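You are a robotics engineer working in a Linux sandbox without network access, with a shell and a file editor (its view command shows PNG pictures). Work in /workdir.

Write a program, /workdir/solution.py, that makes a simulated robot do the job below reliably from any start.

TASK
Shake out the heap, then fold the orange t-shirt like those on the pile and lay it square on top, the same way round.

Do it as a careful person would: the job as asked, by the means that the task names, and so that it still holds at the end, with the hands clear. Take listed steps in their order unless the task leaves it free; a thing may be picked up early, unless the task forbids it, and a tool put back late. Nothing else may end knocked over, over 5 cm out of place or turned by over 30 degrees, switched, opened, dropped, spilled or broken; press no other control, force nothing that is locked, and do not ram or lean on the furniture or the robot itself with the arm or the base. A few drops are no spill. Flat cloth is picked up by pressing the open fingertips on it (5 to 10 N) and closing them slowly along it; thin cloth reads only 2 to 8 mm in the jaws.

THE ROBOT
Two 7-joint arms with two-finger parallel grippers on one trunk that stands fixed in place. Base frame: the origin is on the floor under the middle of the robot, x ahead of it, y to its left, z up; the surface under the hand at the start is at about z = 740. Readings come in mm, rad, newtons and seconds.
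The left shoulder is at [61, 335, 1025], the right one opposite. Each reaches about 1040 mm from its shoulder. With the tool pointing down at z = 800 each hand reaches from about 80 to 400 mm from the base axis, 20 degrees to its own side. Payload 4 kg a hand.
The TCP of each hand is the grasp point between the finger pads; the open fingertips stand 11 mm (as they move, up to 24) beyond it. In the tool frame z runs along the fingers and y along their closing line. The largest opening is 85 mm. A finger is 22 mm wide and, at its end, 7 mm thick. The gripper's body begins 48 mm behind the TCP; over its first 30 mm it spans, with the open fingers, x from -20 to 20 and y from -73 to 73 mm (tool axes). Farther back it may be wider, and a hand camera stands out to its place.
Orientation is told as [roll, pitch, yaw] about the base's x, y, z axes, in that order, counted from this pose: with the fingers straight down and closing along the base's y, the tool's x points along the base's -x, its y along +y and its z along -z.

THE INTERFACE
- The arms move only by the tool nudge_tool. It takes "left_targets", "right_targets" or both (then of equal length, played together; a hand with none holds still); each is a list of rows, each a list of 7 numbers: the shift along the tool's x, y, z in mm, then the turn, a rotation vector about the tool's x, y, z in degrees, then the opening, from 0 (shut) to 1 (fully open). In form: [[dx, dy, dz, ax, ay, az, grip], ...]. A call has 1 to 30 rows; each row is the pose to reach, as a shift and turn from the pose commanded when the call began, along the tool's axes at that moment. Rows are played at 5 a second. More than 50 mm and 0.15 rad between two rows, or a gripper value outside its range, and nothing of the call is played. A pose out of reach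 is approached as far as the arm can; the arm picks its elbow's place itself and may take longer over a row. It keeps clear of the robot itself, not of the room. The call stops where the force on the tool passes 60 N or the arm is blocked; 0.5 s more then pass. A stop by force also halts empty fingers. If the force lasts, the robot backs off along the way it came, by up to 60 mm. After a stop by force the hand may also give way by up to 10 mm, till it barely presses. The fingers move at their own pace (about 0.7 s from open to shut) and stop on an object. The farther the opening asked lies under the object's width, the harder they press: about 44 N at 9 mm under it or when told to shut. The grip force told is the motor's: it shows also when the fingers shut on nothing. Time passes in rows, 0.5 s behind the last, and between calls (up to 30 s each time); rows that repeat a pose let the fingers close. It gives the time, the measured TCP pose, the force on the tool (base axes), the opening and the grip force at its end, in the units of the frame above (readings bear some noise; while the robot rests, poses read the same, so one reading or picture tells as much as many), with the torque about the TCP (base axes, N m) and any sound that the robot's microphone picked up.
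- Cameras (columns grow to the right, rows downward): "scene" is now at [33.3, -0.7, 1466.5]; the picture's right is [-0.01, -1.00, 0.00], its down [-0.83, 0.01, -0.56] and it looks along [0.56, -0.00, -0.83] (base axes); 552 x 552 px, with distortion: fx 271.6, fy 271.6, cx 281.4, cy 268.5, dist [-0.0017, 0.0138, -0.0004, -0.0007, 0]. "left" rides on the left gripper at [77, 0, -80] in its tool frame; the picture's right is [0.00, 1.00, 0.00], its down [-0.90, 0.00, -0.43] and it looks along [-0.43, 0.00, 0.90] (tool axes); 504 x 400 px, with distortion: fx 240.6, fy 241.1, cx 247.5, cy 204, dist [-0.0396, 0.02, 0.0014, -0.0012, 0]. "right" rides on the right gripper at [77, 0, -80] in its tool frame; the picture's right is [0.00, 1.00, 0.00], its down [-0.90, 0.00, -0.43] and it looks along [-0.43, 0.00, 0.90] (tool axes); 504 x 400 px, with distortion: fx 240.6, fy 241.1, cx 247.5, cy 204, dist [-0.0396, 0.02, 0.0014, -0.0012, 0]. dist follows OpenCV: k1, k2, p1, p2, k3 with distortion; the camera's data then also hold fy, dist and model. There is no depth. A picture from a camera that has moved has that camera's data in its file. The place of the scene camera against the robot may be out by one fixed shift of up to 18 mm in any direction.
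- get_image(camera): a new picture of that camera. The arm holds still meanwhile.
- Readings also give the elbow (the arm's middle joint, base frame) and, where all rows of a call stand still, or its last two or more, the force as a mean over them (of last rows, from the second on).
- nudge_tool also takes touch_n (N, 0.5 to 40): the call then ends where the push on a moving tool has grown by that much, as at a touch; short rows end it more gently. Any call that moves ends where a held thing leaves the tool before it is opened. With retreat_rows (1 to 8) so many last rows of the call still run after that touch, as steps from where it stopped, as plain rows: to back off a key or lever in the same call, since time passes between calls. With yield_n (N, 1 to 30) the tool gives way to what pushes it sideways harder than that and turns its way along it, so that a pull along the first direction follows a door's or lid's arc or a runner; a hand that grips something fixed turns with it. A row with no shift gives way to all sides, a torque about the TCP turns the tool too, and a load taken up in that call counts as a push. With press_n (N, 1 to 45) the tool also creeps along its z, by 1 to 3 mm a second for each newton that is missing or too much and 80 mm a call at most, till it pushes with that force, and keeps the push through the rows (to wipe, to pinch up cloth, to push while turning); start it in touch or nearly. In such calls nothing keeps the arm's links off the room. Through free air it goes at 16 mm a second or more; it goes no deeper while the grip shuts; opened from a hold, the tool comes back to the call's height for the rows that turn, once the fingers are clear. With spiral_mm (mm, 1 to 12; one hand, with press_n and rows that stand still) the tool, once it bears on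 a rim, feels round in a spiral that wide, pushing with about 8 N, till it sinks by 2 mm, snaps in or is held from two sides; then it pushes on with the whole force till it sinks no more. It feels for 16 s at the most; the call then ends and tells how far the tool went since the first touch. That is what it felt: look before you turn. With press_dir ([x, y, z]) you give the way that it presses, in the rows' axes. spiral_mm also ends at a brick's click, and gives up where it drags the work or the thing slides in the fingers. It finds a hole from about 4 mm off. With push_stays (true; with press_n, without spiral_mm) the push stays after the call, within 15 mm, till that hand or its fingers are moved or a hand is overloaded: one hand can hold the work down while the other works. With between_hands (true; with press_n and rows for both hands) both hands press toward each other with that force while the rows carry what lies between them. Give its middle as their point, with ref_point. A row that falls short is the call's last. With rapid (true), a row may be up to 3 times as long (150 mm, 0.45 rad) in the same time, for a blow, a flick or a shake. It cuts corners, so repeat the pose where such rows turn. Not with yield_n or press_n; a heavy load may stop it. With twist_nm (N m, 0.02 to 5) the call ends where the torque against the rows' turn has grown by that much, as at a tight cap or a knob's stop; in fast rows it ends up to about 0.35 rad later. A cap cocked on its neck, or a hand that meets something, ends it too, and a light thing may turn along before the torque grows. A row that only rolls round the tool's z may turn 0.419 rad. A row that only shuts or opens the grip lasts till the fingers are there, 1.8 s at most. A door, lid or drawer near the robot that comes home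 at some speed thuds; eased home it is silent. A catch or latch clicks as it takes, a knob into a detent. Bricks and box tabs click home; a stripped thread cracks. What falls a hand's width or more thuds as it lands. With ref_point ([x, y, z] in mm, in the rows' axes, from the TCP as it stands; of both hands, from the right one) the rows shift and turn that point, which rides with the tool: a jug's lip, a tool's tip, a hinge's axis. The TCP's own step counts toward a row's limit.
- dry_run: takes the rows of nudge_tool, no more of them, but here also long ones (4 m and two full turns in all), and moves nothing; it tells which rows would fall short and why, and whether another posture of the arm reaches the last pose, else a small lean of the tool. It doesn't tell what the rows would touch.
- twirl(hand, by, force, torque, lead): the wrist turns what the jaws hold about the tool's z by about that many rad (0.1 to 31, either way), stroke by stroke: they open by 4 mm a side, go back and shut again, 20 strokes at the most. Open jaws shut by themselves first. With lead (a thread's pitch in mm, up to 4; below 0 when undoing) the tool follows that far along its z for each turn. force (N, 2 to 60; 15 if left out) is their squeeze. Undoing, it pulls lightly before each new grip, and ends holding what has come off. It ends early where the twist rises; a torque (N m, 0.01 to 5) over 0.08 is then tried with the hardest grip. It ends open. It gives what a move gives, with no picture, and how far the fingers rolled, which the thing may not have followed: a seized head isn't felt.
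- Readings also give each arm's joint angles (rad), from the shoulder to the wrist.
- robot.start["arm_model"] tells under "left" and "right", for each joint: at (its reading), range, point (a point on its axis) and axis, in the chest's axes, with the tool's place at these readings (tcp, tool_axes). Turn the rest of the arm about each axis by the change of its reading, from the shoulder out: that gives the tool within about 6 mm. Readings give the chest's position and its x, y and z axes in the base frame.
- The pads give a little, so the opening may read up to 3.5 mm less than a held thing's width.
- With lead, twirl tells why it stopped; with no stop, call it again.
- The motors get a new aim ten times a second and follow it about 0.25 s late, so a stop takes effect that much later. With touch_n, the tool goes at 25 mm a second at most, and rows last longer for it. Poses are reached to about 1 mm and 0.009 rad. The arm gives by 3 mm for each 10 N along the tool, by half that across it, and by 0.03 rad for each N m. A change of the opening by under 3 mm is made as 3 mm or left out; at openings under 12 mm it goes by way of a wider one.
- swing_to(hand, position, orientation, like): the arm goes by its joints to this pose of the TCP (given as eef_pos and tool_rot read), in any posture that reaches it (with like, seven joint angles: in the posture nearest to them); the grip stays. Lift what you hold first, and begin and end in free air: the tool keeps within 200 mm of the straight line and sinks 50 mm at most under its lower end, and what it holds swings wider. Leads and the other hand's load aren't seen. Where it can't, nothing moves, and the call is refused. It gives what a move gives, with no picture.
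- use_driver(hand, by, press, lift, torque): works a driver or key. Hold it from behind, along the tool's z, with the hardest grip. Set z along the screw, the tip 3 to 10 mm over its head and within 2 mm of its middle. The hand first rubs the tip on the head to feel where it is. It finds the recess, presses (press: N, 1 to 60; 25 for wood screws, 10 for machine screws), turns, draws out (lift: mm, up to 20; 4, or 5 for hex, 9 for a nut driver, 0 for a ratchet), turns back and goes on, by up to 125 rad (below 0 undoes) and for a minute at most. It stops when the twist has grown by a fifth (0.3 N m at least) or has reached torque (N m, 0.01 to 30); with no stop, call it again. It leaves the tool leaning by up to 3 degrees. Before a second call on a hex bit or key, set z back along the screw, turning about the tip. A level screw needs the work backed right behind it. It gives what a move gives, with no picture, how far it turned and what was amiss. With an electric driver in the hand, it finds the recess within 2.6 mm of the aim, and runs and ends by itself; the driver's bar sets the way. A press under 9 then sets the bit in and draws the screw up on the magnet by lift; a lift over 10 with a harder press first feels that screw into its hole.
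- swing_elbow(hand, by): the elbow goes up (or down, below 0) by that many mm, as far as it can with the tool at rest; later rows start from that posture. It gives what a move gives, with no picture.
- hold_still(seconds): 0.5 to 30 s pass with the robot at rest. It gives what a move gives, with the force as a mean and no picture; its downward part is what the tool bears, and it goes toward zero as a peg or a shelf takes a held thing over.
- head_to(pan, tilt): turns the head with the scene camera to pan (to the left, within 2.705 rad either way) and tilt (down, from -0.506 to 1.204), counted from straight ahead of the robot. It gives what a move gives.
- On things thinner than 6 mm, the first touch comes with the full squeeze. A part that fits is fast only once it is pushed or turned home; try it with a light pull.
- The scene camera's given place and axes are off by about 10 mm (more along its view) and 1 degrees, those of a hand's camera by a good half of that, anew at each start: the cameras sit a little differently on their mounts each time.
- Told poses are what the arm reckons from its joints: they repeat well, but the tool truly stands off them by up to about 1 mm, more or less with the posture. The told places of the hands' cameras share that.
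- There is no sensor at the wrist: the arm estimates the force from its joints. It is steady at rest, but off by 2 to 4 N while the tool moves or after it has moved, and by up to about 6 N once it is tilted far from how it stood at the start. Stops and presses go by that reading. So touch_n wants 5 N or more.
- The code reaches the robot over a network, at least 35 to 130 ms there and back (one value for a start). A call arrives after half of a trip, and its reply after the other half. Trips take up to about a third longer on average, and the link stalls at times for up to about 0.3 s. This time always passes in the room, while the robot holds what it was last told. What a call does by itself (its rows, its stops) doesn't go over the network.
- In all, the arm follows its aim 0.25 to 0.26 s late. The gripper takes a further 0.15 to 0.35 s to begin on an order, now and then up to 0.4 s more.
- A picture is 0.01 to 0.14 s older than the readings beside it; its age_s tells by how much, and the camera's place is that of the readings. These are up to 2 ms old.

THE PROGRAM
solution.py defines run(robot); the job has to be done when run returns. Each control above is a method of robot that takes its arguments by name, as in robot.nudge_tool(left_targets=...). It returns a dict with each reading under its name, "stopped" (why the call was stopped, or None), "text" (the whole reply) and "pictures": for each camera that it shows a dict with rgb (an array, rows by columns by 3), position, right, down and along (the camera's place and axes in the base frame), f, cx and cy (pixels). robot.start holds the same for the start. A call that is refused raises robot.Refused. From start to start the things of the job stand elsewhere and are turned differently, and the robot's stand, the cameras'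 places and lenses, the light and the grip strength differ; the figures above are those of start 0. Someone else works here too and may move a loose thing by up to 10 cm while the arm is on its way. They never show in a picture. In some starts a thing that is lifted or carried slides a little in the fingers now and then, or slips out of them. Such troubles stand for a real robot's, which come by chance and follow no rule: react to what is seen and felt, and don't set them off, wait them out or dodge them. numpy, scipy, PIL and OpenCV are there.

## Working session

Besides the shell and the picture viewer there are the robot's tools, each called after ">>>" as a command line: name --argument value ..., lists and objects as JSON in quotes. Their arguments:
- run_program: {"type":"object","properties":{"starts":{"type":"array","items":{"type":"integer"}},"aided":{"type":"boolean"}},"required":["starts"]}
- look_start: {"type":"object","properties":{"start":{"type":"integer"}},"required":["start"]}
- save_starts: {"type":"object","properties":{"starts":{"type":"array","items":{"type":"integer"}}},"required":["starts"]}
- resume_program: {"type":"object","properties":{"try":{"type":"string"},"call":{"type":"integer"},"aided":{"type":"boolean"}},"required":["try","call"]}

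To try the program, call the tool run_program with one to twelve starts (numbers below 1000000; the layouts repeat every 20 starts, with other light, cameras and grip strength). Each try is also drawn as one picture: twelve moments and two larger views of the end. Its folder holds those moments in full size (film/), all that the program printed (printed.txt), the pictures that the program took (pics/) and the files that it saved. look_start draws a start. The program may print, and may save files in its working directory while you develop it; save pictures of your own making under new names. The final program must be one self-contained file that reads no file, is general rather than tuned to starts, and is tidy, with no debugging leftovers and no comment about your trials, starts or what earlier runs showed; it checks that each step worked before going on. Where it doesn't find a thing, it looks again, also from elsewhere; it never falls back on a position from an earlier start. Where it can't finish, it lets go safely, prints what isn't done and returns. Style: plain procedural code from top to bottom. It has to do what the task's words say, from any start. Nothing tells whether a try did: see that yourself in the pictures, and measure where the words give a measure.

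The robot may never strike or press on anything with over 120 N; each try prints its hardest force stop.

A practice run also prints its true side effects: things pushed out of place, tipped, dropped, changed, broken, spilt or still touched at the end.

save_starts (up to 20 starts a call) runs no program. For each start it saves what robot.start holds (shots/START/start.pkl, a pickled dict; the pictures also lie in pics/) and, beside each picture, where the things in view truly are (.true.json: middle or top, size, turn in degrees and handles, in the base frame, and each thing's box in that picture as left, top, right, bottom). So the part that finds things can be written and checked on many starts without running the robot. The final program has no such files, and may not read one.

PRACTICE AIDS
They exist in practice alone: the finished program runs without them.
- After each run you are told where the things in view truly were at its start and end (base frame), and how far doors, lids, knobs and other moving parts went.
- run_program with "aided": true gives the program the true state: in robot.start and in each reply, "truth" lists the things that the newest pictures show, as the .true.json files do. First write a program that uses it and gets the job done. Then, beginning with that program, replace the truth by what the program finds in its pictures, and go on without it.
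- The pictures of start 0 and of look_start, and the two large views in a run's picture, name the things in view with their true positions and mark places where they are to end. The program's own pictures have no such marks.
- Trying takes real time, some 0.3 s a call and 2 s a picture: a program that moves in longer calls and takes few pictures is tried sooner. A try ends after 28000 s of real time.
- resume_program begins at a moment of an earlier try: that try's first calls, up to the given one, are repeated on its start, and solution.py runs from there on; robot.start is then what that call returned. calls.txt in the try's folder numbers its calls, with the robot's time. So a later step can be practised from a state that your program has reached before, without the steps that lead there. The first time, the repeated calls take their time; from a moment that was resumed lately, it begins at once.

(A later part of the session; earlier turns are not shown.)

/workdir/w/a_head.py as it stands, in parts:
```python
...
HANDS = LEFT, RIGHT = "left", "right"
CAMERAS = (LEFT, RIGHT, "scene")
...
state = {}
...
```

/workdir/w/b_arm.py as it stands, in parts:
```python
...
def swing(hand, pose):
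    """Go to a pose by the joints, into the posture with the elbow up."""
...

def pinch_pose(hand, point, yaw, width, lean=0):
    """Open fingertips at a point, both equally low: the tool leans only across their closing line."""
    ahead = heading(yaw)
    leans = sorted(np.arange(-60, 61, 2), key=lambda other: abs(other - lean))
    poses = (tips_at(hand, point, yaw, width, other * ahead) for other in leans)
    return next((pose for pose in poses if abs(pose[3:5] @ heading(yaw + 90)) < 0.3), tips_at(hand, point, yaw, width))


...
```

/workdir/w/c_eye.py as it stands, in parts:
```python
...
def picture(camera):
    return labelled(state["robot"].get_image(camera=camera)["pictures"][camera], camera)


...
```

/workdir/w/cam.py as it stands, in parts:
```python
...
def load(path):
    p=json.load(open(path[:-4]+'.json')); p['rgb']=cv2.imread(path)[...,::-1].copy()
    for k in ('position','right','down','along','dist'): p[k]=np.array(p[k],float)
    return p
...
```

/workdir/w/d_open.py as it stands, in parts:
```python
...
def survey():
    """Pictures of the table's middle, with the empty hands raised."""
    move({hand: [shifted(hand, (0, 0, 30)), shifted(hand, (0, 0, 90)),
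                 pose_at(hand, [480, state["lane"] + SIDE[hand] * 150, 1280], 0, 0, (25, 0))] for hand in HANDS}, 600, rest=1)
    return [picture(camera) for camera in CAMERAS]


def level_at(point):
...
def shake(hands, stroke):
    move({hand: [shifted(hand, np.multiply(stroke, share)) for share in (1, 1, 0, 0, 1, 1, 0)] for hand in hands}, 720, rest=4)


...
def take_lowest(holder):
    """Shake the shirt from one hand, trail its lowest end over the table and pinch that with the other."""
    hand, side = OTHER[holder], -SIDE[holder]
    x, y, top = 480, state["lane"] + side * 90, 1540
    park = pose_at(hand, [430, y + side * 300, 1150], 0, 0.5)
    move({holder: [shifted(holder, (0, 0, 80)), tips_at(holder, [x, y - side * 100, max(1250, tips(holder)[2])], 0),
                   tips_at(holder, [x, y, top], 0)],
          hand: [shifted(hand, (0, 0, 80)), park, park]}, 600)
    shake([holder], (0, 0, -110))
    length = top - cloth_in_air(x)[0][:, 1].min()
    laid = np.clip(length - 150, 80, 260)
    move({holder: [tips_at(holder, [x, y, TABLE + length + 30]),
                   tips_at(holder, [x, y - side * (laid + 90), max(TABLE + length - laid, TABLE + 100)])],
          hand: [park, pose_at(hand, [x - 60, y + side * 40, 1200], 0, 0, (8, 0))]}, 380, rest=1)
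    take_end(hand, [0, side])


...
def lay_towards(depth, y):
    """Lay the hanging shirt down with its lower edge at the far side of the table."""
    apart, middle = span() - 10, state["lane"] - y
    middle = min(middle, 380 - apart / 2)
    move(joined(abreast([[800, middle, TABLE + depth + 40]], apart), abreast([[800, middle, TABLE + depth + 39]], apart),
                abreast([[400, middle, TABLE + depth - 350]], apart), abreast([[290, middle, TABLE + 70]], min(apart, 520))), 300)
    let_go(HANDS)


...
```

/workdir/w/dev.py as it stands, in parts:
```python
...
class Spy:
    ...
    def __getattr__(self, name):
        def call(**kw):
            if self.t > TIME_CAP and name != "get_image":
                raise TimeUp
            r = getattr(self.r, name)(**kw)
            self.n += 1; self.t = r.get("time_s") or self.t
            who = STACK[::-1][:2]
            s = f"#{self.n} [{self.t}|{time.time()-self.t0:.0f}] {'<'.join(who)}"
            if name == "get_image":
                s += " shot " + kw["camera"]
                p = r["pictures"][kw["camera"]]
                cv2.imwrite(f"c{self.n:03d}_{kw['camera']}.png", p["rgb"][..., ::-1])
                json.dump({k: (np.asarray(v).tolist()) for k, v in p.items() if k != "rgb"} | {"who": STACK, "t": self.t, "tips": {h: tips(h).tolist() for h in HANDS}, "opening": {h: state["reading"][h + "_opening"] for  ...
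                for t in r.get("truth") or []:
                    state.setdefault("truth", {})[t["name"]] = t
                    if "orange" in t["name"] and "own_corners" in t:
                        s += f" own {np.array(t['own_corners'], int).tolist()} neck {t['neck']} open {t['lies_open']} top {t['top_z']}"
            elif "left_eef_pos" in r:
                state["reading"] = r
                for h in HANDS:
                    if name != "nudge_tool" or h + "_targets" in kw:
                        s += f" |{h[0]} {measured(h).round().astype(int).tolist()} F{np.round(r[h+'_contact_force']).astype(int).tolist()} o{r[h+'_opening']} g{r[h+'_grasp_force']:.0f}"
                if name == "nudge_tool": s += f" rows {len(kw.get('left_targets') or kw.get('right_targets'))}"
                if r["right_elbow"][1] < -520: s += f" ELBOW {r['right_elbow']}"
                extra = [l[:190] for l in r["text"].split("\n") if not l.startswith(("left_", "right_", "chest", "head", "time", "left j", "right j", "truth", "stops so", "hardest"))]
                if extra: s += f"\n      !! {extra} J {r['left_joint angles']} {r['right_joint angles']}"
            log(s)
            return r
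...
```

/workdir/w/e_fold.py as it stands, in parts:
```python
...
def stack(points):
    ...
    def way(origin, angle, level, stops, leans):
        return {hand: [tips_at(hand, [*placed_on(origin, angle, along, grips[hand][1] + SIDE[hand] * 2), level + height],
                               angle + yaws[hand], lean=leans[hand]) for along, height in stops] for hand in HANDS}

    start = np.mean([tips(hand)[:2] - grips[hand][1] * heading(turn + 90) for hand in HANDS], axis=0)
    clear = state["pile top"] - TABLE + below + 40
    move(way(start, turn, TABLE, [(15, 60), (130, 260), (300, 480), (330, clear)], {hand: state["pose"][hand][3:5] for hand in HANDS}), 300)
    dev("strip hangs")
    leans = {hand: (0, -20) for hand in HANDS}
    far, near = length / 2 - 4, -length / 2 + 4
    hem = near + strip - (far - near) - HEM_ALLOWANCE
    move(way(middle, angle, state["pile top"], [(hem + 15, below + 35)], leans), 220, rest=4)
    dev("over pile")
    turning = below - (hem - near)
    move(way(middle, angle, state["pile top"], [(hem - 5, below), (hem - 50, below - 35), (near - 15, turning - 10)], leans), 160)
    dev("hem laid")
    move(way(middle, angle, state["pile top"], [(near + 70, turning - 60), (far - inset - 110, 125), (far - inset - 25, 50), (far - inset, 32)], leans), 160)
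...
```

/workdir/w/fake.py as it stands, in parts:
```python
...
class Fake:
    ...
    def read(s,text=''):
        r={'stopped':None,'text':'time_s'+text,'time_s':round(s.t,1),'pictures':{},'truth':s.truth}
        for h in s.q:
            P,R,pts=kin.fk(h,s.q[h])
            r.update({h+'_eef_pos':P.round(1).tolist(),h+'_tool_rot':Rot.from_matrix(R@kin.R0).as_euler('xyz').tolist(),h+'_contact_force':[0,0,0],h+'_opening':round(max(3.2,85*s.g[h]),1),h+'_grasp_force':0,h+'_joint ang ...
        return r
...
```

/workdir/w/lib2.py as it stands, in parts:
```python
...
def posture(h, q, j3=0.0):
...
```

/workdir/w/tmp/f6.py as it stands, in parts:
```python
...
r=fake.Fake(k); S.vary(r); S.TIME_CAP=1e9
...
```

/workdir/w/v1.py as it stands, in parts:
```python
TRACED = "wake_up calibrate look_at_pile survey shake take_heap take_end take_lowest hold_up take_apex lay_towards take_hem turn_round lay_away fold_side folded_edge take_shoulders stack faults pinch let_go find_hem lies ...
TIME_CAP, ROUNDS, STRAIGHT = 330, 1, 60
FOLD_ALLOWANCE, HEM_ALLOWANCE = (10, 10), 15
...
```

```bash
cd /workdir/runs; for k in 0 1 6; do echo == $k; grep -A1 "^#" 005_start$k/printed.txt | grep " J " | cut -c1-190 | awk 'NR%3==0'; done; grep -n " J " 006_start6/log.txt 007_start6/log.txt | cut -c1-300 | head; cat /workdir/w/t4.py | head -30
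```

```text
== 0
      J [0.089, 0.188, 0.017, 1.473, 0.0, 1.484, 0.363] [0.592, 0.442, -0.021, 1.438, 0.005, 1.26, -0.173] E [139.0, 328.0, 1438.0] [212.0, -234.2, 1404.9]
      J [0.089, 0.188, 0.017, 1.473, 0.0, 1.484, 0.363] [1.037, 0.213, 0.031, 0.602, 0.527, 1.307, -0.422] E [139.0, 328.0, 1438.0] [110.0, -256.0, 1436.0]
      J [0.733, 0.904, -0.01, 1.363, 0.012, 0.874, -0.745] [0.089, 0.325, -0.01, 2.068, -0.178, 0.503, 0.478] E [309.0, 112.9, 1284.9] [194.0, -324.2, 1424.2]
      J [0.639, 0.447, -0.101, 0.819, 0.093, 1.709, -0.272] [0.161, 0.161, 0.017, 1.203, -0.058, 1.611, 0.286] E [209.1, 226.2, 1405.0] [127.9, -324.0, 1440.0]
      J [0.522, -0.038, 0.719, 1.735, -0.258, 1.091, 0.719] [0.634, 0.855, 0.082, 1.183, -0.065, 1.114, -0.552] E [53.2, 341.9, 1444.9] [318.9, -146.1, 1300.8]
      J [0.098, 0.41, 0.766, 0.876, -1.063, 1.337, 0.895] [-0.154, 0.321, -0.143, 0.937, -0.403, 1.026, 0.531] E [232.1, 319.9, 1409.0] [189.0, -356.0, 1424.0]
      J [0.737, -0.003, 0.862, 2.162, 0.012, 0.981, 0.534] [0.517, 0.353, -0.29, 1.981, 0.14, 0.831, -0.457] E [68.1, 332.9, 1446.0] [188.2, -264.1, 1419.9]
      J [0.737, -0.002, 0.862, 2.162, 0.012, 0.981, 0.534] [0.998, 1.365, -0.335, 0.026, 0.33, 1.751, 0.18] E [68.1, 332.9, 1446.0] [287.9, 12.9, 1113.2]
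      J [-0.208, 0.637, 0.723, 0.401, -1.278, 1.438, 0.74] [-0.244, 0.52, -0.421, 0.609, -0.188, 1.068, 0.431] E [306.8, 389.0, 1361.0] [259.0, -385.9, 1391.0]
      J [-0.321, 0.754, 0.998, 0.045, -1.583, 1.569, 0.531] [-0.072, 0.747, -0.367, 0.033, -0.026, 1.531, 0.34] E [334.0, 430.1, 1327.8] [343.1, -355.8, 1335.0]
== 1
      J [0.068, 0.188, -0.009, 1.473, 0.002, 1.484, 0.36] [0.62, 0.613, -0.019, 1.15, 0.007, 1.379, -0.197] E [139.1, 329.9, 1438.1] [260.1, -194.0, 1369.0]
      J [0.068, 0.19, -0.007, 1.473, 0.002, 1.484, 0.36] [1.035, 0.215, 0.028, 0.599, 0.529, 1.309, -0.422] E [139.1, 329.9, 1438.1] [109.9, -256.2, 1435.8]
      J [0.737, 0.93, -0.021, 1.304, 0.024, 0.908, -0.761] [0.304, 0.077, 0.227, 1.489, -0.113, 1.332, 0.375] E [313.0, 108.0, 1276.8] [94.0, -325.0, 1444.1]
      J [0.634, 0.443, -0.115, 0.827, 0.103, 1.705, -0.276] [0.375, 0.157, 0.288, 1.211, -0.105, 1.613, 0.332] E [207.9, 228.2, 1405.0] [125.1, -311.0, 1439.9]
      J [0.012, 0.045, 0.248, 1.115, -0.278, 1.628, 0.607] [0.759, 0.918, 0.269, 1.059, -0.229, 1.19, -0.506] E [79.7, 334.9, 1445.1] [307.2, -102.9, 1279.0]
      J [-0.147, 0.379, 0.278, 0.84, -0.787, 1.237, 0.794] [0.023, 0.318, 0.161, 0.93, -0.559, 1.075, 0.597] E [215.2, 358.8, 1415.0] [192.8, -332.1, 1424.1]
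      J [0.054, 0.044, 0.326, 2.122, -0.019, 0.983, 0.721] [0.674, 0.335, -0.08, 1.981, 0.035, 0.824, -0.337] E [79.9, 335.0, 1445.1] [170.8, -248.0, 1422.1]
      J [0.054, 0.044, 0.326, 2.122, -0.019, 0.983, 0.721] [0.436, 1.171, -0.555, 0.88, 0.543, 1.21, 0.682] E [79.9, 335.0, 1445.1] [412.9, -172.0, 1192.1]
      J [-0.225, 0.579, 0.276, 0.471, -0.888, 1.309, 0.703] [-0.257, 0.532, -0.63, 0.654, 0.044, 1.016, 0.304] E [285.2, 387.0, 1375.9] [262.0, -389.9, 1389.0]
      J [-0.351, 0.347, -0.227, 2.529, 0.267, 0.265, 0.312] [0.218, 0.407, -0.307, 2.499, 0.468, 0.267, -0.522] E [192.0, 384.0, 1420.8] [222.0, -300.0, 1412.1]
== 6
      J [0.024, 0.19, -0.065, 1.475, 0.014, 1.478, 0.351] [0.73, 0.401, -0.038, 1.504, 0.017, 1.239, -0.332] E [139.0, 333.1, 1437.9] [185.8, -224.8, 1412.0]
      J [0.024, 0.188, -0.065, 1.475, 0.014, 1.48, 0.351] [1.045, 0.208, 0.044, 0.616, 0.525, 1.297, -0.429] E [138.3, 333.1, 1437.9] [107.8, -258.0, 1435.7]
      J [0.709, 1.042, -0.007, 1.038, 0.007, 1.061, -0.716] [0.281, 0.236, 0.22, 1.986, -0.227, 0.693, 0.518] E [339.0, 98.0, 1237.0] [156.9, -308.0, 1433.8]
      J [0.642, 0.456, -0.099, 0.799, 0.094, 1.723, -0.271] [0.325, 0.161, 0.225, 1.206, -0.091, 1.613, 0.318] E [211.1, 224.0, 1403.0] [127.0, -312.9, 1440.0]
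      J [0.218, 0.002, 0.443, 1.309, -0.267, 1.485, 0.639] [0.665, 0.857, 0.246, 1.19, -0.199, 1.124, -0.414] E [65.1, 334.9, 1446.1] [313.9, -136.9, 1299.2]
      J [-0.026, 0.387, 0.506, 0.852, -0.906, 1.283, 0.836] [0.01, 0.316, 0.127, 0.934, -0.536, 1.065, 0.583] E [220.9, 340.9, 1412.9] [192.0, -334.1, 1424.0]
      J [0.25, 0.04, 0.539, 2.142, -0.028, 0.965, 0.742] [0.646, 0.339, -0.126, 1.993, 0.059, 0.813, -0.375] E [80.9, 331.0, 1444.9] [174.0, -250.0, 1421.9]
      J [0.25, 0.04, 0.539, 2.142, -0.028, 0.965, 0.742] [0.241, 1.293, -0.904, 0.777, 0.89, 1.344, 0.73] E [80.9, 331.0, 1444.9] [454.1, -242.1, 1145.0]
      J [-0.246, 0.618, 0.497, 0.431, -1.112, 1.388, 0.759] [-0.45, 0.641, -1.183, 0.637, 0.504, 1.073, 0.19] E [297.1, 395.9, 1366.0] [278.0, -446.0, 1365.9]
      J [-0.935, 0.534, -0.81, 2.534, 1.082, 0.435, -0.401] [-0.45, 0.679, -1.08, 2.532, 1.225, 0.628, -1.23] E [179.1, 503.9, 1389.0] [290.1, -451.0, 1356.1]
from tl import *
g=lib('a_head.py','b_arm.py','c_eye.py'); np.set_printoptions(precision=0,suppress=True,linewidth=200)
ims=[]
for s in range(20):
    T=[]
    for f in glob.glob(f'/workdir/shots/{s}/pics/*.true.json'):
        t=json.load(open(f)); t=t if isinstance(t,list) else [v for v in t.values() if isinstance(v,list)][0]
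        T+=[x for x in t if 'teal' in x['name']]
    v=view(glob.glob(f'/workdir/shots/{s}/pics/*right.png')[0],85); v2=view(glob.glob(f'/workdir/shots/{s}/pics/*scene.png')[0],85)
    im=show(np.maximum(0,g['from_above'](v2,v2['rgb'],777)))
    if T:
        t=T[0]; c=np.array(t['centre'][:2]); a=(t['yaw']+180)%180-90; w=np.array([np.cos(np.radians(a)),np.sin(np.radians(a))]); n=np.array([-w[1],w[0]])
        K=[(c+i*186*w+j*143*n) for i,j in ((1,1),(1,-1),(-1,-1),(-1,1))]
        print(s,c,t['yaw'],a,*K, end=' ')
        cv2.polylines(im,[np.array([px(k) for k in K])],True,(255,255,0),1)
    for vv in (v,v2):
        h=cv2.cvtColor(vv['rgb'],cv2.COLOR_RGB2HSV); m=(h[...,0]>70)&(h[...,0]<105)&(h[...,1]>90)
        m=cv2.erode(m.astype(np.uint8),np.ones((7,7)))>0
        if m.sum()>100: print(*np.percentile(h[m],[1,99],axis=0).T,end=' ')
    print()
    ims.append(im[100:420,420:730])
save('t.png',sheet(ims,7,0.9))
```

```bash
cd /workdir/w; python3 - <<'E'
import re
s=open('b_arm.py').read()
s=s.replace('''def pinch_pose(''','''def unwind(hand):
    """Bring an empty arm back into its working posture if its elbow has wandered."""
    if abs(state["reading"][hand + "_joint angles"][2]) > 0.55:
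        try:
            swing(hand, state["pose"][hand])
        except state["robot"].Refused:
            print(f"The {hand} arm keeps its posture.")


def pinch_pose(''')
open('b_arm.py','w').write(s)
s=open('d_open.py').read()
s=s.replace('''for hand in HANDS}, 600, rest=1)
    return [picture(camera) for camera in CAMERAS]''','''for hand in HANDS}, 600, rest=1)
    for hand in HANDS:
        unwind(hand)
    return [picture(camera) for camera in CAMERAS]''')
s=s.replace('''    shake([holder], (0, 0, -110))
''','''    shake([holder], (0, 0, -110))
    unwind(hand)
''')
s=s.replace('''state["lane"] - y
''','''state["lane"] - 25 - y
''')
open('d_open.py','w').write(s)
s=open('dev.py').read()
s=s.replace('''                if name == "nudge_tool": s += f" rows {len(kw.get('left_targets') or kw.get('right_targets'))}"''','''                if name == "nudge_tool": s += f" rows {len(kw.get('left_targets') or kw.get('right_targets'))}"
                else: s += " " + name
                s += " J" + " ".join(str(np.round(r[h + "_joint angles"][:3], 1).tolist()).replace(" ", "") for h in HANDS)''')
open('dev.py','w').write(s)
E
./mk a_head.py b_arm.py c_eye.py d_open.py e_fold.py keys.py v1.py dev.py; cd tmp;  python3 f6.py 0 "(470,-405),15"; grep -B1 -e "!!" -e EXC -e swing log.txt | cut -c1-260
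```

```text
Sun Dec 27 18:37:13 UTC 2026
variant 0 along 25 15 4
overhang [-0.   0.   0.2  0.2] fill 1.00 printed False
#1 [0|0] wake_up |l [449, 102, 1050, 0, 0, -180] F[0, 0, 0] o85.0 g0 |r [415, -198, 1098, 0, 0, 180] F[0, 0, 0] o85.0 g0 head_to J[0.2,0.4,-0.5] [-0.5,0.3,-1.1]
#2 [7|0] wake_up |l [430, 400, 1220, 1, 0, 0] F[0, 0, 0] o85.0 g0 |r [415, -198, 1098, 0, 0, 180] F[0, 0, 0] o85.0 g0 swing_to J[-0.2,0.2,0.0] [-0.5,0.3,-1.1]
#3 [14|0] wake_up |l [430, 400, 1220, 1, 0, 0] F[0, 0, 0] o85.0 g0 |r [430, -300, 1220, 1, 0, 360] F[0, 0, 0] o85.0 g0 swing_to J[-0.2,0.2,0.0] [0.1,0.2,0.0]
--
#33 [55.7|1] shake<take_lowest |l [470, 7, 1561, 51, -42, 0] F[0, 0, 0] o3.2 g0 rows 11 J[0.9,0.1,0.3] [-0.8,0.3,-1.2]
#34 [62.7|1] take_lowest |l [470, 7, 1561, 51, -42, 0] F[0, 0, 0] o3.2 g0 |r [430, -310, 1150, 0, 0, 0] F[0, 0, 0] o42.5 g0 swing_to J[0.9,0.1,0.3] [0.1,0.1,0.0]
--
#56 [103.9|2] survey |l [480, 230, 1280, 25, 0, 0] F[0, 0, 0] o3.2 g0 |r [480, -70, 1280, 25, 0, 0] F[0, 0, 0] o3.2 g0 rows 7 J[1.7,0.2,1.8] [0.3,0.3,-0.7]
#57 [110.9|2] survey |l [480, 230, 1280, 25, 0, 0] F[0, 0, 0] o3.2 g0 |r [480, -70, 1280, 25, 0, 0] F[0, 0, 0] o3.2 g0 swing_to J[0.3,0.0,-0.0] [0.3,0.3,-0.7]
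#58 [117.9|2] survey |l [480, 230, 1280, 25, 0, 0] F[0, 0, 0] o3.2 g0 |r [480, -70, 1280, 25, 0, 0] F[0, 0, 0] o3.2 g0 swing_to J[0.3,0.0,-0.0] [0.8,0.2,0.0]
--
#86 [169.5|3] survey |l [480, 230, 1280, 25, 0, 0] F[0, 0, 0] o3.2 g0 |r [480, -70, 1280, 25, 0, 0] F[0, 0, 0] o3.2 g0 rows 8 J[-0.3,0.1,-0.7] [1.3,0.3,0.9]
#87 [176.5|3] survey |l [480, 230, 1280, 25, 0, 0] F[0, 0, 0] o3.2 g0 |r [480, -70, 1280, 25, 0, 0] F[0, 0, 0] o3.2 g0 swing_to J[0.3,0.0,-0.0] [1.3,0.3,0.9]
#88 [183.5|3] survey |l [480, 230, 1280, 25, 0, 0] F[0, 0, 0] o3.2 g0 |r [480, -70, 1280, 25, 0, 0] F[0, 0, 0] o3.2 g0 swing_to J[0.3,0.0,-0.0] [0.8,0.2,0.0]
--
#92 [186.2|3] fold_side |l [870, 294, 944, 20, 0, 0] F[0, 0, 0] o42.5 g0 |r [340, 200, 948, 0, 26, 90] F[0, 0, 0] o42.5 g0 rows 10 J[0.0,1.3,0.3] [0.7,0.6,-0.4]
      !! ["gap (24, 'upper', 'cam')"] J [0.05, 1.26, 0.3, 0.03, -0.29, 1.49, -0.04] [0.67, 0.58, -0.45, 1.56, 0.0, 0.65, 0.57]
--
#93 [188.1|3] pinch<fold_side |l [872, 294, 774, 20, 0, 0] F[0, 0, 0] o42.5 g0 |r [340, 350, 778, 0, 26, 90] F[0, 0, 0] o42.5 g0 rows 6 J[0.0,1.3,-0.0] [1.0,1.0,-0.3]
      !! ["gap (3, 'upper', 'wrist')"] J [0.04, 1.28, -0.03, 0.55, 0.05, 0.96, -0.06] [0.95, 1.05, -0.31, 1.17, 0.1, 0.53, 0.45]
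#94 [190.8|3] pinch<fold_side |l [872, 273, 774, 20, 0, 0] F[0, 0, 0] o3.2 g0 |r [340, 350, 778, 0, 26, 90] F[0, 0, 0] o3.2 g0 rows 10 J[0.1,1.3,-0.0] [1.0,1.0,-0.3]
      !! ["gap (9, 'upper', 'fore')"] J [0.07, 1.29, -0.02, 0.54, 0.05, 0.97, -0.1] [0.95, 1.05, -0.31, 1.17, 0.1, 0.53, 0.45]
#95 [193.9|3] fold_side |l [874, 191, 785, 23, -1, 0] F[0, 0, 0] o3.2 g0 |r [336, 111, 795, 0, 26, 90] F[0, 0, 0] o3.2 g0 rows 12 J[0.2,1.3,0.0] [0.5,0.8,-0.5]
      !! ["gap (13, 'upper', 'fore')"] J [0.19, 1.27, 0.01, 0.56, 0.06, 0.91, -0.22] [0.51, 0.75, -0.48, 1.96, 0.08, 0.15, 0.69]
--
#108 [214.9|4] survey |l [480, 230, 1280, 25, 0, 0] F[0, 0, 0] o3.2 g0 |r [480, -70, 1280, 25, 0, 0] F[0, 0, 0] o3.2 g0 rows 13 J[-0.2,0.1,-0.6] [0.6,0.2,-0.2]
#109 [221.9|4] survey |l [480, 230, 1280, 25, 0, 0] F[0, 0, 0] o3.2 g0 |r [480, -70, 1280, 25, 0, 0] F[0, 0, 0] o3.2 g0 swing_to J[0.3,0.0,-0.0] [0.6,0.2,-0.2]
--
#125 [242.2|5] stack |l [253, -356, 1129, 1, -23, -75] F[0, 0, 0] o3.2 g0 |r [307, -559, 1129, 0, -20, 105] F[0, 0, 0] o3.2 g0 rows 17 J[1.2,0.8,-0.0] [-0.2,-0.1,0.2]
      !! ["gap (13, 'cam', 'cam')"] J [1.24, 0.79, -0.04, 0.49, -0.07, 1.49, 0.04] [-0.18, -0.1, 0.25, 1.74, 0.35, 1.36, 2.22]
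--
#128 [246.3|5] stack |l [575, -270, 837, 2, -22, -75] F[0, 0, 0] o3.2 g0 |r [630, -473, 837, 0, -20, 105] F[0, 0, 0] o3.2 g0 rows 17 J[0.7,1.2,-0.1] [0.0,0.8,0.2]
      !! ["gap (7, 'cam', 'cam')"] J [0.73, 1.2, -0.12, 0.56, -0.16, 1.1, 0.6] [0.01, 0.84, 0.15, 1.34, 0.29, 0.96, 1.75]
--
#132 [247.2|5] let_go<stack |l [575, -270, 837, 2, -22, -75] F[0, 0, 0] o25.5 g0 |r [630, -473, 837, 0, -20, 105] F[0, 0, 0] o25.5 g0 rows 1 J[0.7,1.2,-0.1] [0.0,0.8,0.2]
      !! ["gap (12, 'cam', 'cam')"] J [0.73, 1.2, -0.12, 0.56, -0.16, 1.1, 0.6] [0.01, 0.84, 0.15, 1.34, 0.29, 0.96, 1.75]
--
#135 [248.9|5] stack |l [599, -264, 917, 6, -27, -75] F[0, 0, 0] o25.5 g0 |r [654, -467, 917, 0, -20, 105] F[0, 0, 0] o25.5 g0 rows 5 J[0.7,1.1,-0.1] [0.0,0.8,0.1]
      !! ["gap (16, 'cam', 'cam')"] J [0.69, 1.08, -0.14, 0.61, -0.17, 1.07, 0.63] [0.01, 0.8, 0.14, 1.14, 0.27, 1.19, 1.82]
```

```bash
cd /workdir/w; sed -i 's/    leans = {hand: (0, -20) for hand in HANDS}/    leans = {LEFT: (0, -30), RIGHT: (0, -18)}/' e_fold.py; ./mk a_head.py b_arm.py c_eye.py d_open.py e_fold.py keys.py v1.py dev.py; cd tmp; for a in "0 (420,-545),-16" "1 (420,-545),-16" "2 (500,-545),19" "3 (500,-545),19" "2 (394,-400),-10" "1 (394,-400),10"; do set -- $a; echo "== $a"; python3 f6.py $1 $2 >/dev/null; sed -n '/== stack/,$p' log.txt | grep -B1 -e "!!" -e EXC -e TROUBLE | grep -v "^--" | cut -c1-230; done
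```

```text
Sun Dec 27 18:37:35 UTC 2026
== 0 (420,-545),-16
#128 [246.3|5] stack |l [568, -468, 832, 18, -58, -106] F[0, 0, 0] o3.2 g0 |r [519, -685, 837, 0, -18, 74] F[0, 0, 0] o3.2 g0 rows 16 J[0.7,1.4,-0.7] [-0.4,0.8,0.2]
      !! ['wall -589'] J [0.7, 1.43, -0.74, 0.7, 0.3, 0.16, 1.11] [-0.37, 0.75, 0.25, 1.53, 0.15, 0.72, 1.73]
#132 [247.2|5] let_go<stack |l [568, -468, 832, 18, -58, -106] F[0, 0, 0] o25.5 g0 |r [519, -685, 837, 0, -18, 74] F[0, 0, 0] o25.5 g0 rows 1 J[0.7,1.4,-0.7] [-0.4,0.8,0.2]
      !! ['wall -589'] J [0.7, 1.43, -0.74, 0.7, 0.3, 0.16, 1.11] [-0.37, 0.75, 0.25, 1.53, 0.15, 0.72, 1.73]
#135 [248.7|5] stack |l [592, -474, 912, 18, -59, -106] F[0, 0, 0] o25.5 g0 |r [543, -692, 917, 0, -18, 74] F[0, 0, 0] o25.5 g0 rows 4 J[0.7,1.4,-0.8] [-0.4,0.7,0.2]
      !! ['wall -596'] J [0.73, 1.37, -0.78, 0.52, 0.31, 0.36, 1.1] [-0.37, 0.7, 0.24, 1.34, 0.14, 0.96, 1.77]
#136 [252.4|5] look_at_pile<faults |l [450, 200, 1150, 0, 0, 0] F[0, 0, 0] o25.5 g0 |r [389, -546, 1300, 17, -1, 0] F[0, 0, 0] o3.2 g0 rows 15 J[0.2,0.2,-0.2] [-0.4,0.1,0.4]
      !! ['wall -596'] J [0.16, 0.25, -0.22, 1.25, 0.05, 1.65, -0.37] [-0.37, 0.1, 0.43, 0.98, -0.24, 1.84, 0.7]
#138 [255.1|5] faults |l [419, -126, 980, 0, -45, -90] F[0, 0, 0] o3.2 g0 |r [379, -546, 1130, 12, 0, 0] F[0, 0, 0] o3.2 g0 rows 10 J[0.0,0.6,-0.8] [-0.3,0.0,0.4]
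      !! ['wall -546'] J [0.04, 0.62, -0.82, 1.78, -0.41, 0.42, 1.26] [-0.34, 0.04, 0.39, 1.57, -0.16, 1.38, 0.75]
== 1 (420,-545),-16
#128 [245.5|5] stack |l [600, -477, 825, 29, -74, -16] F[0, 0, 0] o3.2 g0 |r [552, -672, 835, 0, -18, -16] F[0, 0, 0] o3.2 g0 rows 19 J[0.6,1.8,-1.4] [-0.6,0.8,-0.3]
      !! ['wall -577'] J [0.61, 1.76, -1.41, 0.66, 0.67, -0.11, -0.06] [-0.63, 0.82, -0.29, 1.42, 0.65, 0.89, -0.24]
#132 [246.4|5] let_go<stack |l [600, -477, 825, 29, -74, -16] F[0, 0, 0] o25.5 g0 |r [552, -672, 835, 0, -18, -16] F[0, 0, 0] o25.5 g0 rows 1 J[0.6,1.8,-1.4] [-0.6,0.8,-0.3]
      !! ['wall -577'] J [0.61, 1.76, -1.41, 0.66, 0.67, -0.11, -0.06] [-0.63, 0.82, -0.29, 1.42, 0.65, 0.89, -0.24]
#135 [247.9|5] stack |l [624, -484, 905, 29, -74, -16] F[0, 0, 0] o25.5 g0 |r [576, -679, 915, 0, -18, -16] F[0, 0, 0] o25.5 g0 rows 4 J[0.6,1.6,-1.3] [-0.6,0.8,-0.3]
      !! ['wall -583'] J [0.63, 1.62, -1.3, 0.59, 0.7, -0.01, -0.25] [-0.63, 0.78, -0.33, 1.22, 0.59, 1.12, -0.13]
#136 [250.6|5] look_at_pile<faults |l [450, 200, 1150, 0, 0, 0] F[0, 0, 0] o25.5 g0 |r [389, -546, 1300, 17, -1, 0] F[0, 0, 0] o3.2 g0 rows 10 J[-0.3,0.4,-1.0] [-1.2,0.1,-0.6]
      !! ['wall -583'] J [-0.3, 0.36, -0.97, 1.23, 0.3, 1.69, -0.6] [-1.18, 0.13, -0.58, 0.95, -0.08, 1.82, 0.58]
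#138 [253.3|5] faults |l [419, -126, 980, 0, -45, -90] F[0, 0, 0] o3.2 g0 |r [379, -546, 1130, 12, 0, 0] F[0, 0, 0] o3.2 g0 rows 10 J[-0.2,0.9,-1.3] [-1.2,0.1,-0.6]
      !! ['wall -546'] J [-0.15, 0.86, -1.28, 1.77, 0.6, 0.46, 0.39] [-1.23, 0.07, -0.57, 1.55, -0.09, 1.37, 0.68]
== 2 (500,-545),19
#125 [242.0|5] stack |l [279, -500, 1127, 5, -48, -71] F[0, 0, 0] o3.2 g0 |r [349, -711, 1129, 0, -18, 109] F[0, 0, 0] o3.2 g0 rows 16 J[1.1,0.9,-0.4] [-0.8,0.2,0.0]
      !! ['wall -615'] J [1.14, 0.89, -0.41, 0.6, 0.21, 0.85, -0.1] [-0.76, 0.22, 0.03, 1.39, 0.22, 1.31, 2.66]
#128 [245.9|5] stack |l [592, -392, 835, 10, -44, -71] F[0, 0, 0] o3.2 g0 |r [664, -601, 837, 0, -18, 109] F[0, 0, 0] o3.2 g0 rows 16 J[0.7,1.3,-0.6] [-0.3,1.0,0.0]
      !! ['wall -608'] J [0.67, 1.32, -0.59, 0.61, 0.15, 0.59, 0.51] [-0.28, 0.96, 0.01, 1.05, 0.34, 1.06, 2.03]
#138 [254.1|5] faults |l [499, -126, 980, 0, -45, -90] F[0, 0, 0] o3.2 g0 |r [459, -546, 1130, 12, 0, 0] F[0, 0, 0] o3.2 g0 rows 10 J[0.0,0.8,-0.8] [-0.4,0.2,0.2]
      !! ['wall -546'] J [0.02, 0.76, -0.83, 1.54, -0.21, 0.58, 1.16] [-0.41, 0.2, 0.21, 1.39, -0.16, 1.39, 0.63]
== 3 (500,-545),19
#125 [241.4|5] stack |l [274, -506, 1147, 6, -53, 19] F[0, 0, 0] o3.2 g0 |r [339, -692, 1153, 0, -18, 19] F[0, 0, 0] o3.2 g0 rows 16 J[1.2,0.8,-0.4] [-1.1,0.2,-0.4]
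      !! ['wall -596'] J [1.15, 0.83, -0.36, 0.71, 0.16, 0.7, -1.67] [-1.09, 0.19, -0.41, 1.37, 0.32, 1.4, 1.0]
#128 [245.5|5] stack |l [615, -388, 830, 14, -48, 19] F[0, 0, 0] o3.2 g0 |r [678, -574, 835, 0, -18, 19] F[0, 0, 0] o3.2 g0 rows 17 J[0.6,1.3,-0.6] [-0.4,1.0,-0.3]
      !! ['wall -589'] J [0.62, 1.34, -0.62, 0.68, 0.13, 0.43, -0.97] [-0.38, 1.01, -0.34, 1.01, 0.66, 1.17, 0.26]
#138 [253.1|5] faults |l [499, -126, 980, 0, -45, -90] F[0, 0, 0] o3.2 g0 |r [459, -546, 1130, 12, 0, 0] F[0, 0, 0] o3.2 g0 rows 10 J[-0.1,0.9,-1.1] [-1.0,0.2,-0.5]
      !! ['wall -546'] J [-0.08, 0.88, -1.1, 1.53, 0.24, 0.58, 0.81] [-0.98, 0.24, -0.53, 1.37, 0.03, 1.38, 0.46]
== 2 (394,-400),-10
== 1 (394,-400),10
```

```bash
cd /workdir/w; python3 - <<'E' > tmp/piles.txt
import glob,json,numpy as np
for s in range(20):
    T=[]
    for f in glob.glob(f'/workdir/shots/{s}/pics/*.true.json'):
        t=json.load(open(f)); t=t if isinstance(t,list) else [v for v in t.values() if isinstance(v,list)][0]
        T+=[x for x in t if 'teal' in x['name']]
    if T:
        t=T[0]; c=t['centre']; a=(t['yaw']+180)%180-90
        print(s,f"({c[0]:.0f},{c[1]:.0f}),{a:.0f}")
E
cat tmp/piles.txt | tr '\n' ' '; nproc; cd tmp; python3 - <<'E'
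import json,glob
t=json.load(open(glob.glob('/workdir/shots/6/pics/*right.true.json')[0])); print(t)
E
while read k p; do mkdir -p d$k; (cd d$k; python3 ../f6.py $k $p >/dev/null; sed -n '/== stack/,/== faults/p' log.txt | grep -B1 -e "!!" -e EXC -e TROUBLE | grep -v "^--" | cut -c1-200 | head -6 > out.txt ) & if (( k % 4 == 3 )); then wait; fi; done < piles.txt; wait; while read k p; do echo "== $k $p"; cut -c1-150 d$k/out.txt | sed 's/F\[0, 0, 0\]//g'; done < piles.txt
```

```text
0 (468,-407),9 1 (409,-481),-8 2 (423,-502),-9 3 (493,-452),10 4 (485,-545),3 5 (429,-512),1 6 (483,-487),12 7 (497,-506),-6 8 (506,-469),-4 10 (481,-508),1 11 (450,-528),6 12 (394,-401),4 13 (447,-470),10 14 (470,-463),-12 15 (476,-522),-2 16 (504,-395),-11 18 (496,-471),-16 19 (484,-431),19 2
{'time_s': 0.0, 'things': [{'name': 'orange t-shirt', 'centre': [454.0, -54.0, 784.0], 'corners': [[345.0, 17.0, 750.0], [390.0, -130.0, 802.0], [543.0, -125.0, 743.0], [519.0, 91.0, 747.0]], 'top_z': 884.0, 'own_corners': [[547.0, -47.0, 743.0], [443.0, -73.0, 742.0], [534.0, 71.0, 752.0], [522.0, -114.0, 741.0]], 'lies_open': 0.12, 'neck': [344.0, -23.0, 744.0], 'box': [331, 48, 511, 209]}, {'name': 'folded teal t-shirt', 'centre': [483.0, -487.0, 769.0], 'size': [286.0, 372.0, 20.0], 'yaw': -78.0, 'tilt': 0, 'foot_top_z': [760.0, 779.0], 'box': [-21, -6, 225, 255]}, {'name': 'folded black t-shirt', 'centre': [496.0, -473.0, 749.0], 'size': [286.0, 372.0, 20.0], 'yaw': -81.0, 'tilt': 0, 'foot_top_z': [736.0, 762.0], 'box': [159, 8, 227, 241]}, {'name': 'screen spray', 'centre': [290.0, 456.0, 795.0], 'size': [30.0, 30.0, 102.0], 'yaw': -90.0, 'tilt': 0, 'foot_top_z': [744.0, 846.0]}, {'name': 'putty pot', 'centre': [375.0, 483.0, 769.0], 'size': [50.0, 50.0, 50.0], 'yaw': -90.0, 'tilt': 0, 'foot_top_z':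 [744.0, 794.0]}]}
== 0 (468,-407),9
== 1 (409,-481),-8
== 2 (423,-502),-9
== 3 (493,-452),10
== 4 (485,-545),3
#125 [242.0|10] stack |l [279, -444, 1130, 2, -39, -87]  o3.2 g0 |r [290, -661, 1130, 0, -18, 93]  o3.2 g0 rows 16 J[1.1,0.8,-0.4]
      !! ['wall -566'] J [1.13, 0.84, -0.38, 0.56, 0.16, 1.1, 0.22] [-0.57, 0.03, 0.24, 1.61, 0.22, 1.28, 2.39]
#128 [245.9|10] stack |l [609, -422, 834, 16, -52, -87]  o3.2 g0 |r [626, -646, 837, 0, -18, 93]  o3.2 g0 rows 16 J[0.7,1.4,-0.6] 
      !! ['wall -565'] J [0.66, 1.38, -0.64, 0.64, 0.1, 0.35, 0.92] [-0.3, 0.91, 0.15, 1.17, 0.21, 0.96, 1.89]
#132 [246.8|10] let_go<stack |l [609, -422, 834, 16, -52, -87]  o25.5 g0 |r [626, -646, 837, 0, -18, 93]  o25.5 g0 rows 1 J[0.7,1.
      !! ['wall -550'] J [0.66, 1.38, -0.64, 0.64, 0.1, 0.35, 0.92] [-0.3, 0.91, 0.15, 1.17, 0.21, 0.96, 1.89]
== 5 (429,-512),1
== 6 (483,-487),12
== 7 (497,-506),-6
== 8 (506,-469),-4
== 10 (481,-508),1
== 11 (450,-528),6
#125 [242.2|7] stack |l [241, -439, 1129, 2, -37, -84]  o3.2 g0 |r [263, -655, 1129, 0, -18, 96]  o3.2 g0 rows 17 J[1.2,0.8,-0.5] 
      !! ['wall -560'] J [1.15, 0.84, -0.49, 0.57, 0.29, 1.15, 0.06] [-0.6, -0.02, 0.24, 1.66, 0.22, 1.27, 2.48]
#128 [246.1|7] stack |l [570, -401, 836, 9, -43, -84]  o3.2 g0 |r [596, -620, 837, 0, -18, 96]  o3.2 g0 rows 16 J[0.7,1.3,-0.6] [-
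      !! ['wall -557'] J [0.68, 1.32, -0.63, 0.63, 0.24, 0.6, 0.66] [-0.28, 0.83, 0.13, 1.34, 0.26, 0.88, 1.88]
== 12 (394,-401),4
== 13 (447,-470),10
== 14 (470,-463),-12
== 15 (476,-522),-2
== 16 (504,-395),-11
== 18 (496,-471),-16
== 19 (484,-431),19
```

```bash
cd /workdir/w; sed -i 's/TIME_CAP, ROUNDS, STRAIGHT = 330/TIME_CAP, ROUNDS, STRAIGHT = 400/' v1.py; ./mk a_head.py b_arm.py c_eye.py d_open.py e_fold.py keys.py v1.py dev.py
```

```text
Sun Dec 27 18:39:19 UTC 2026
```

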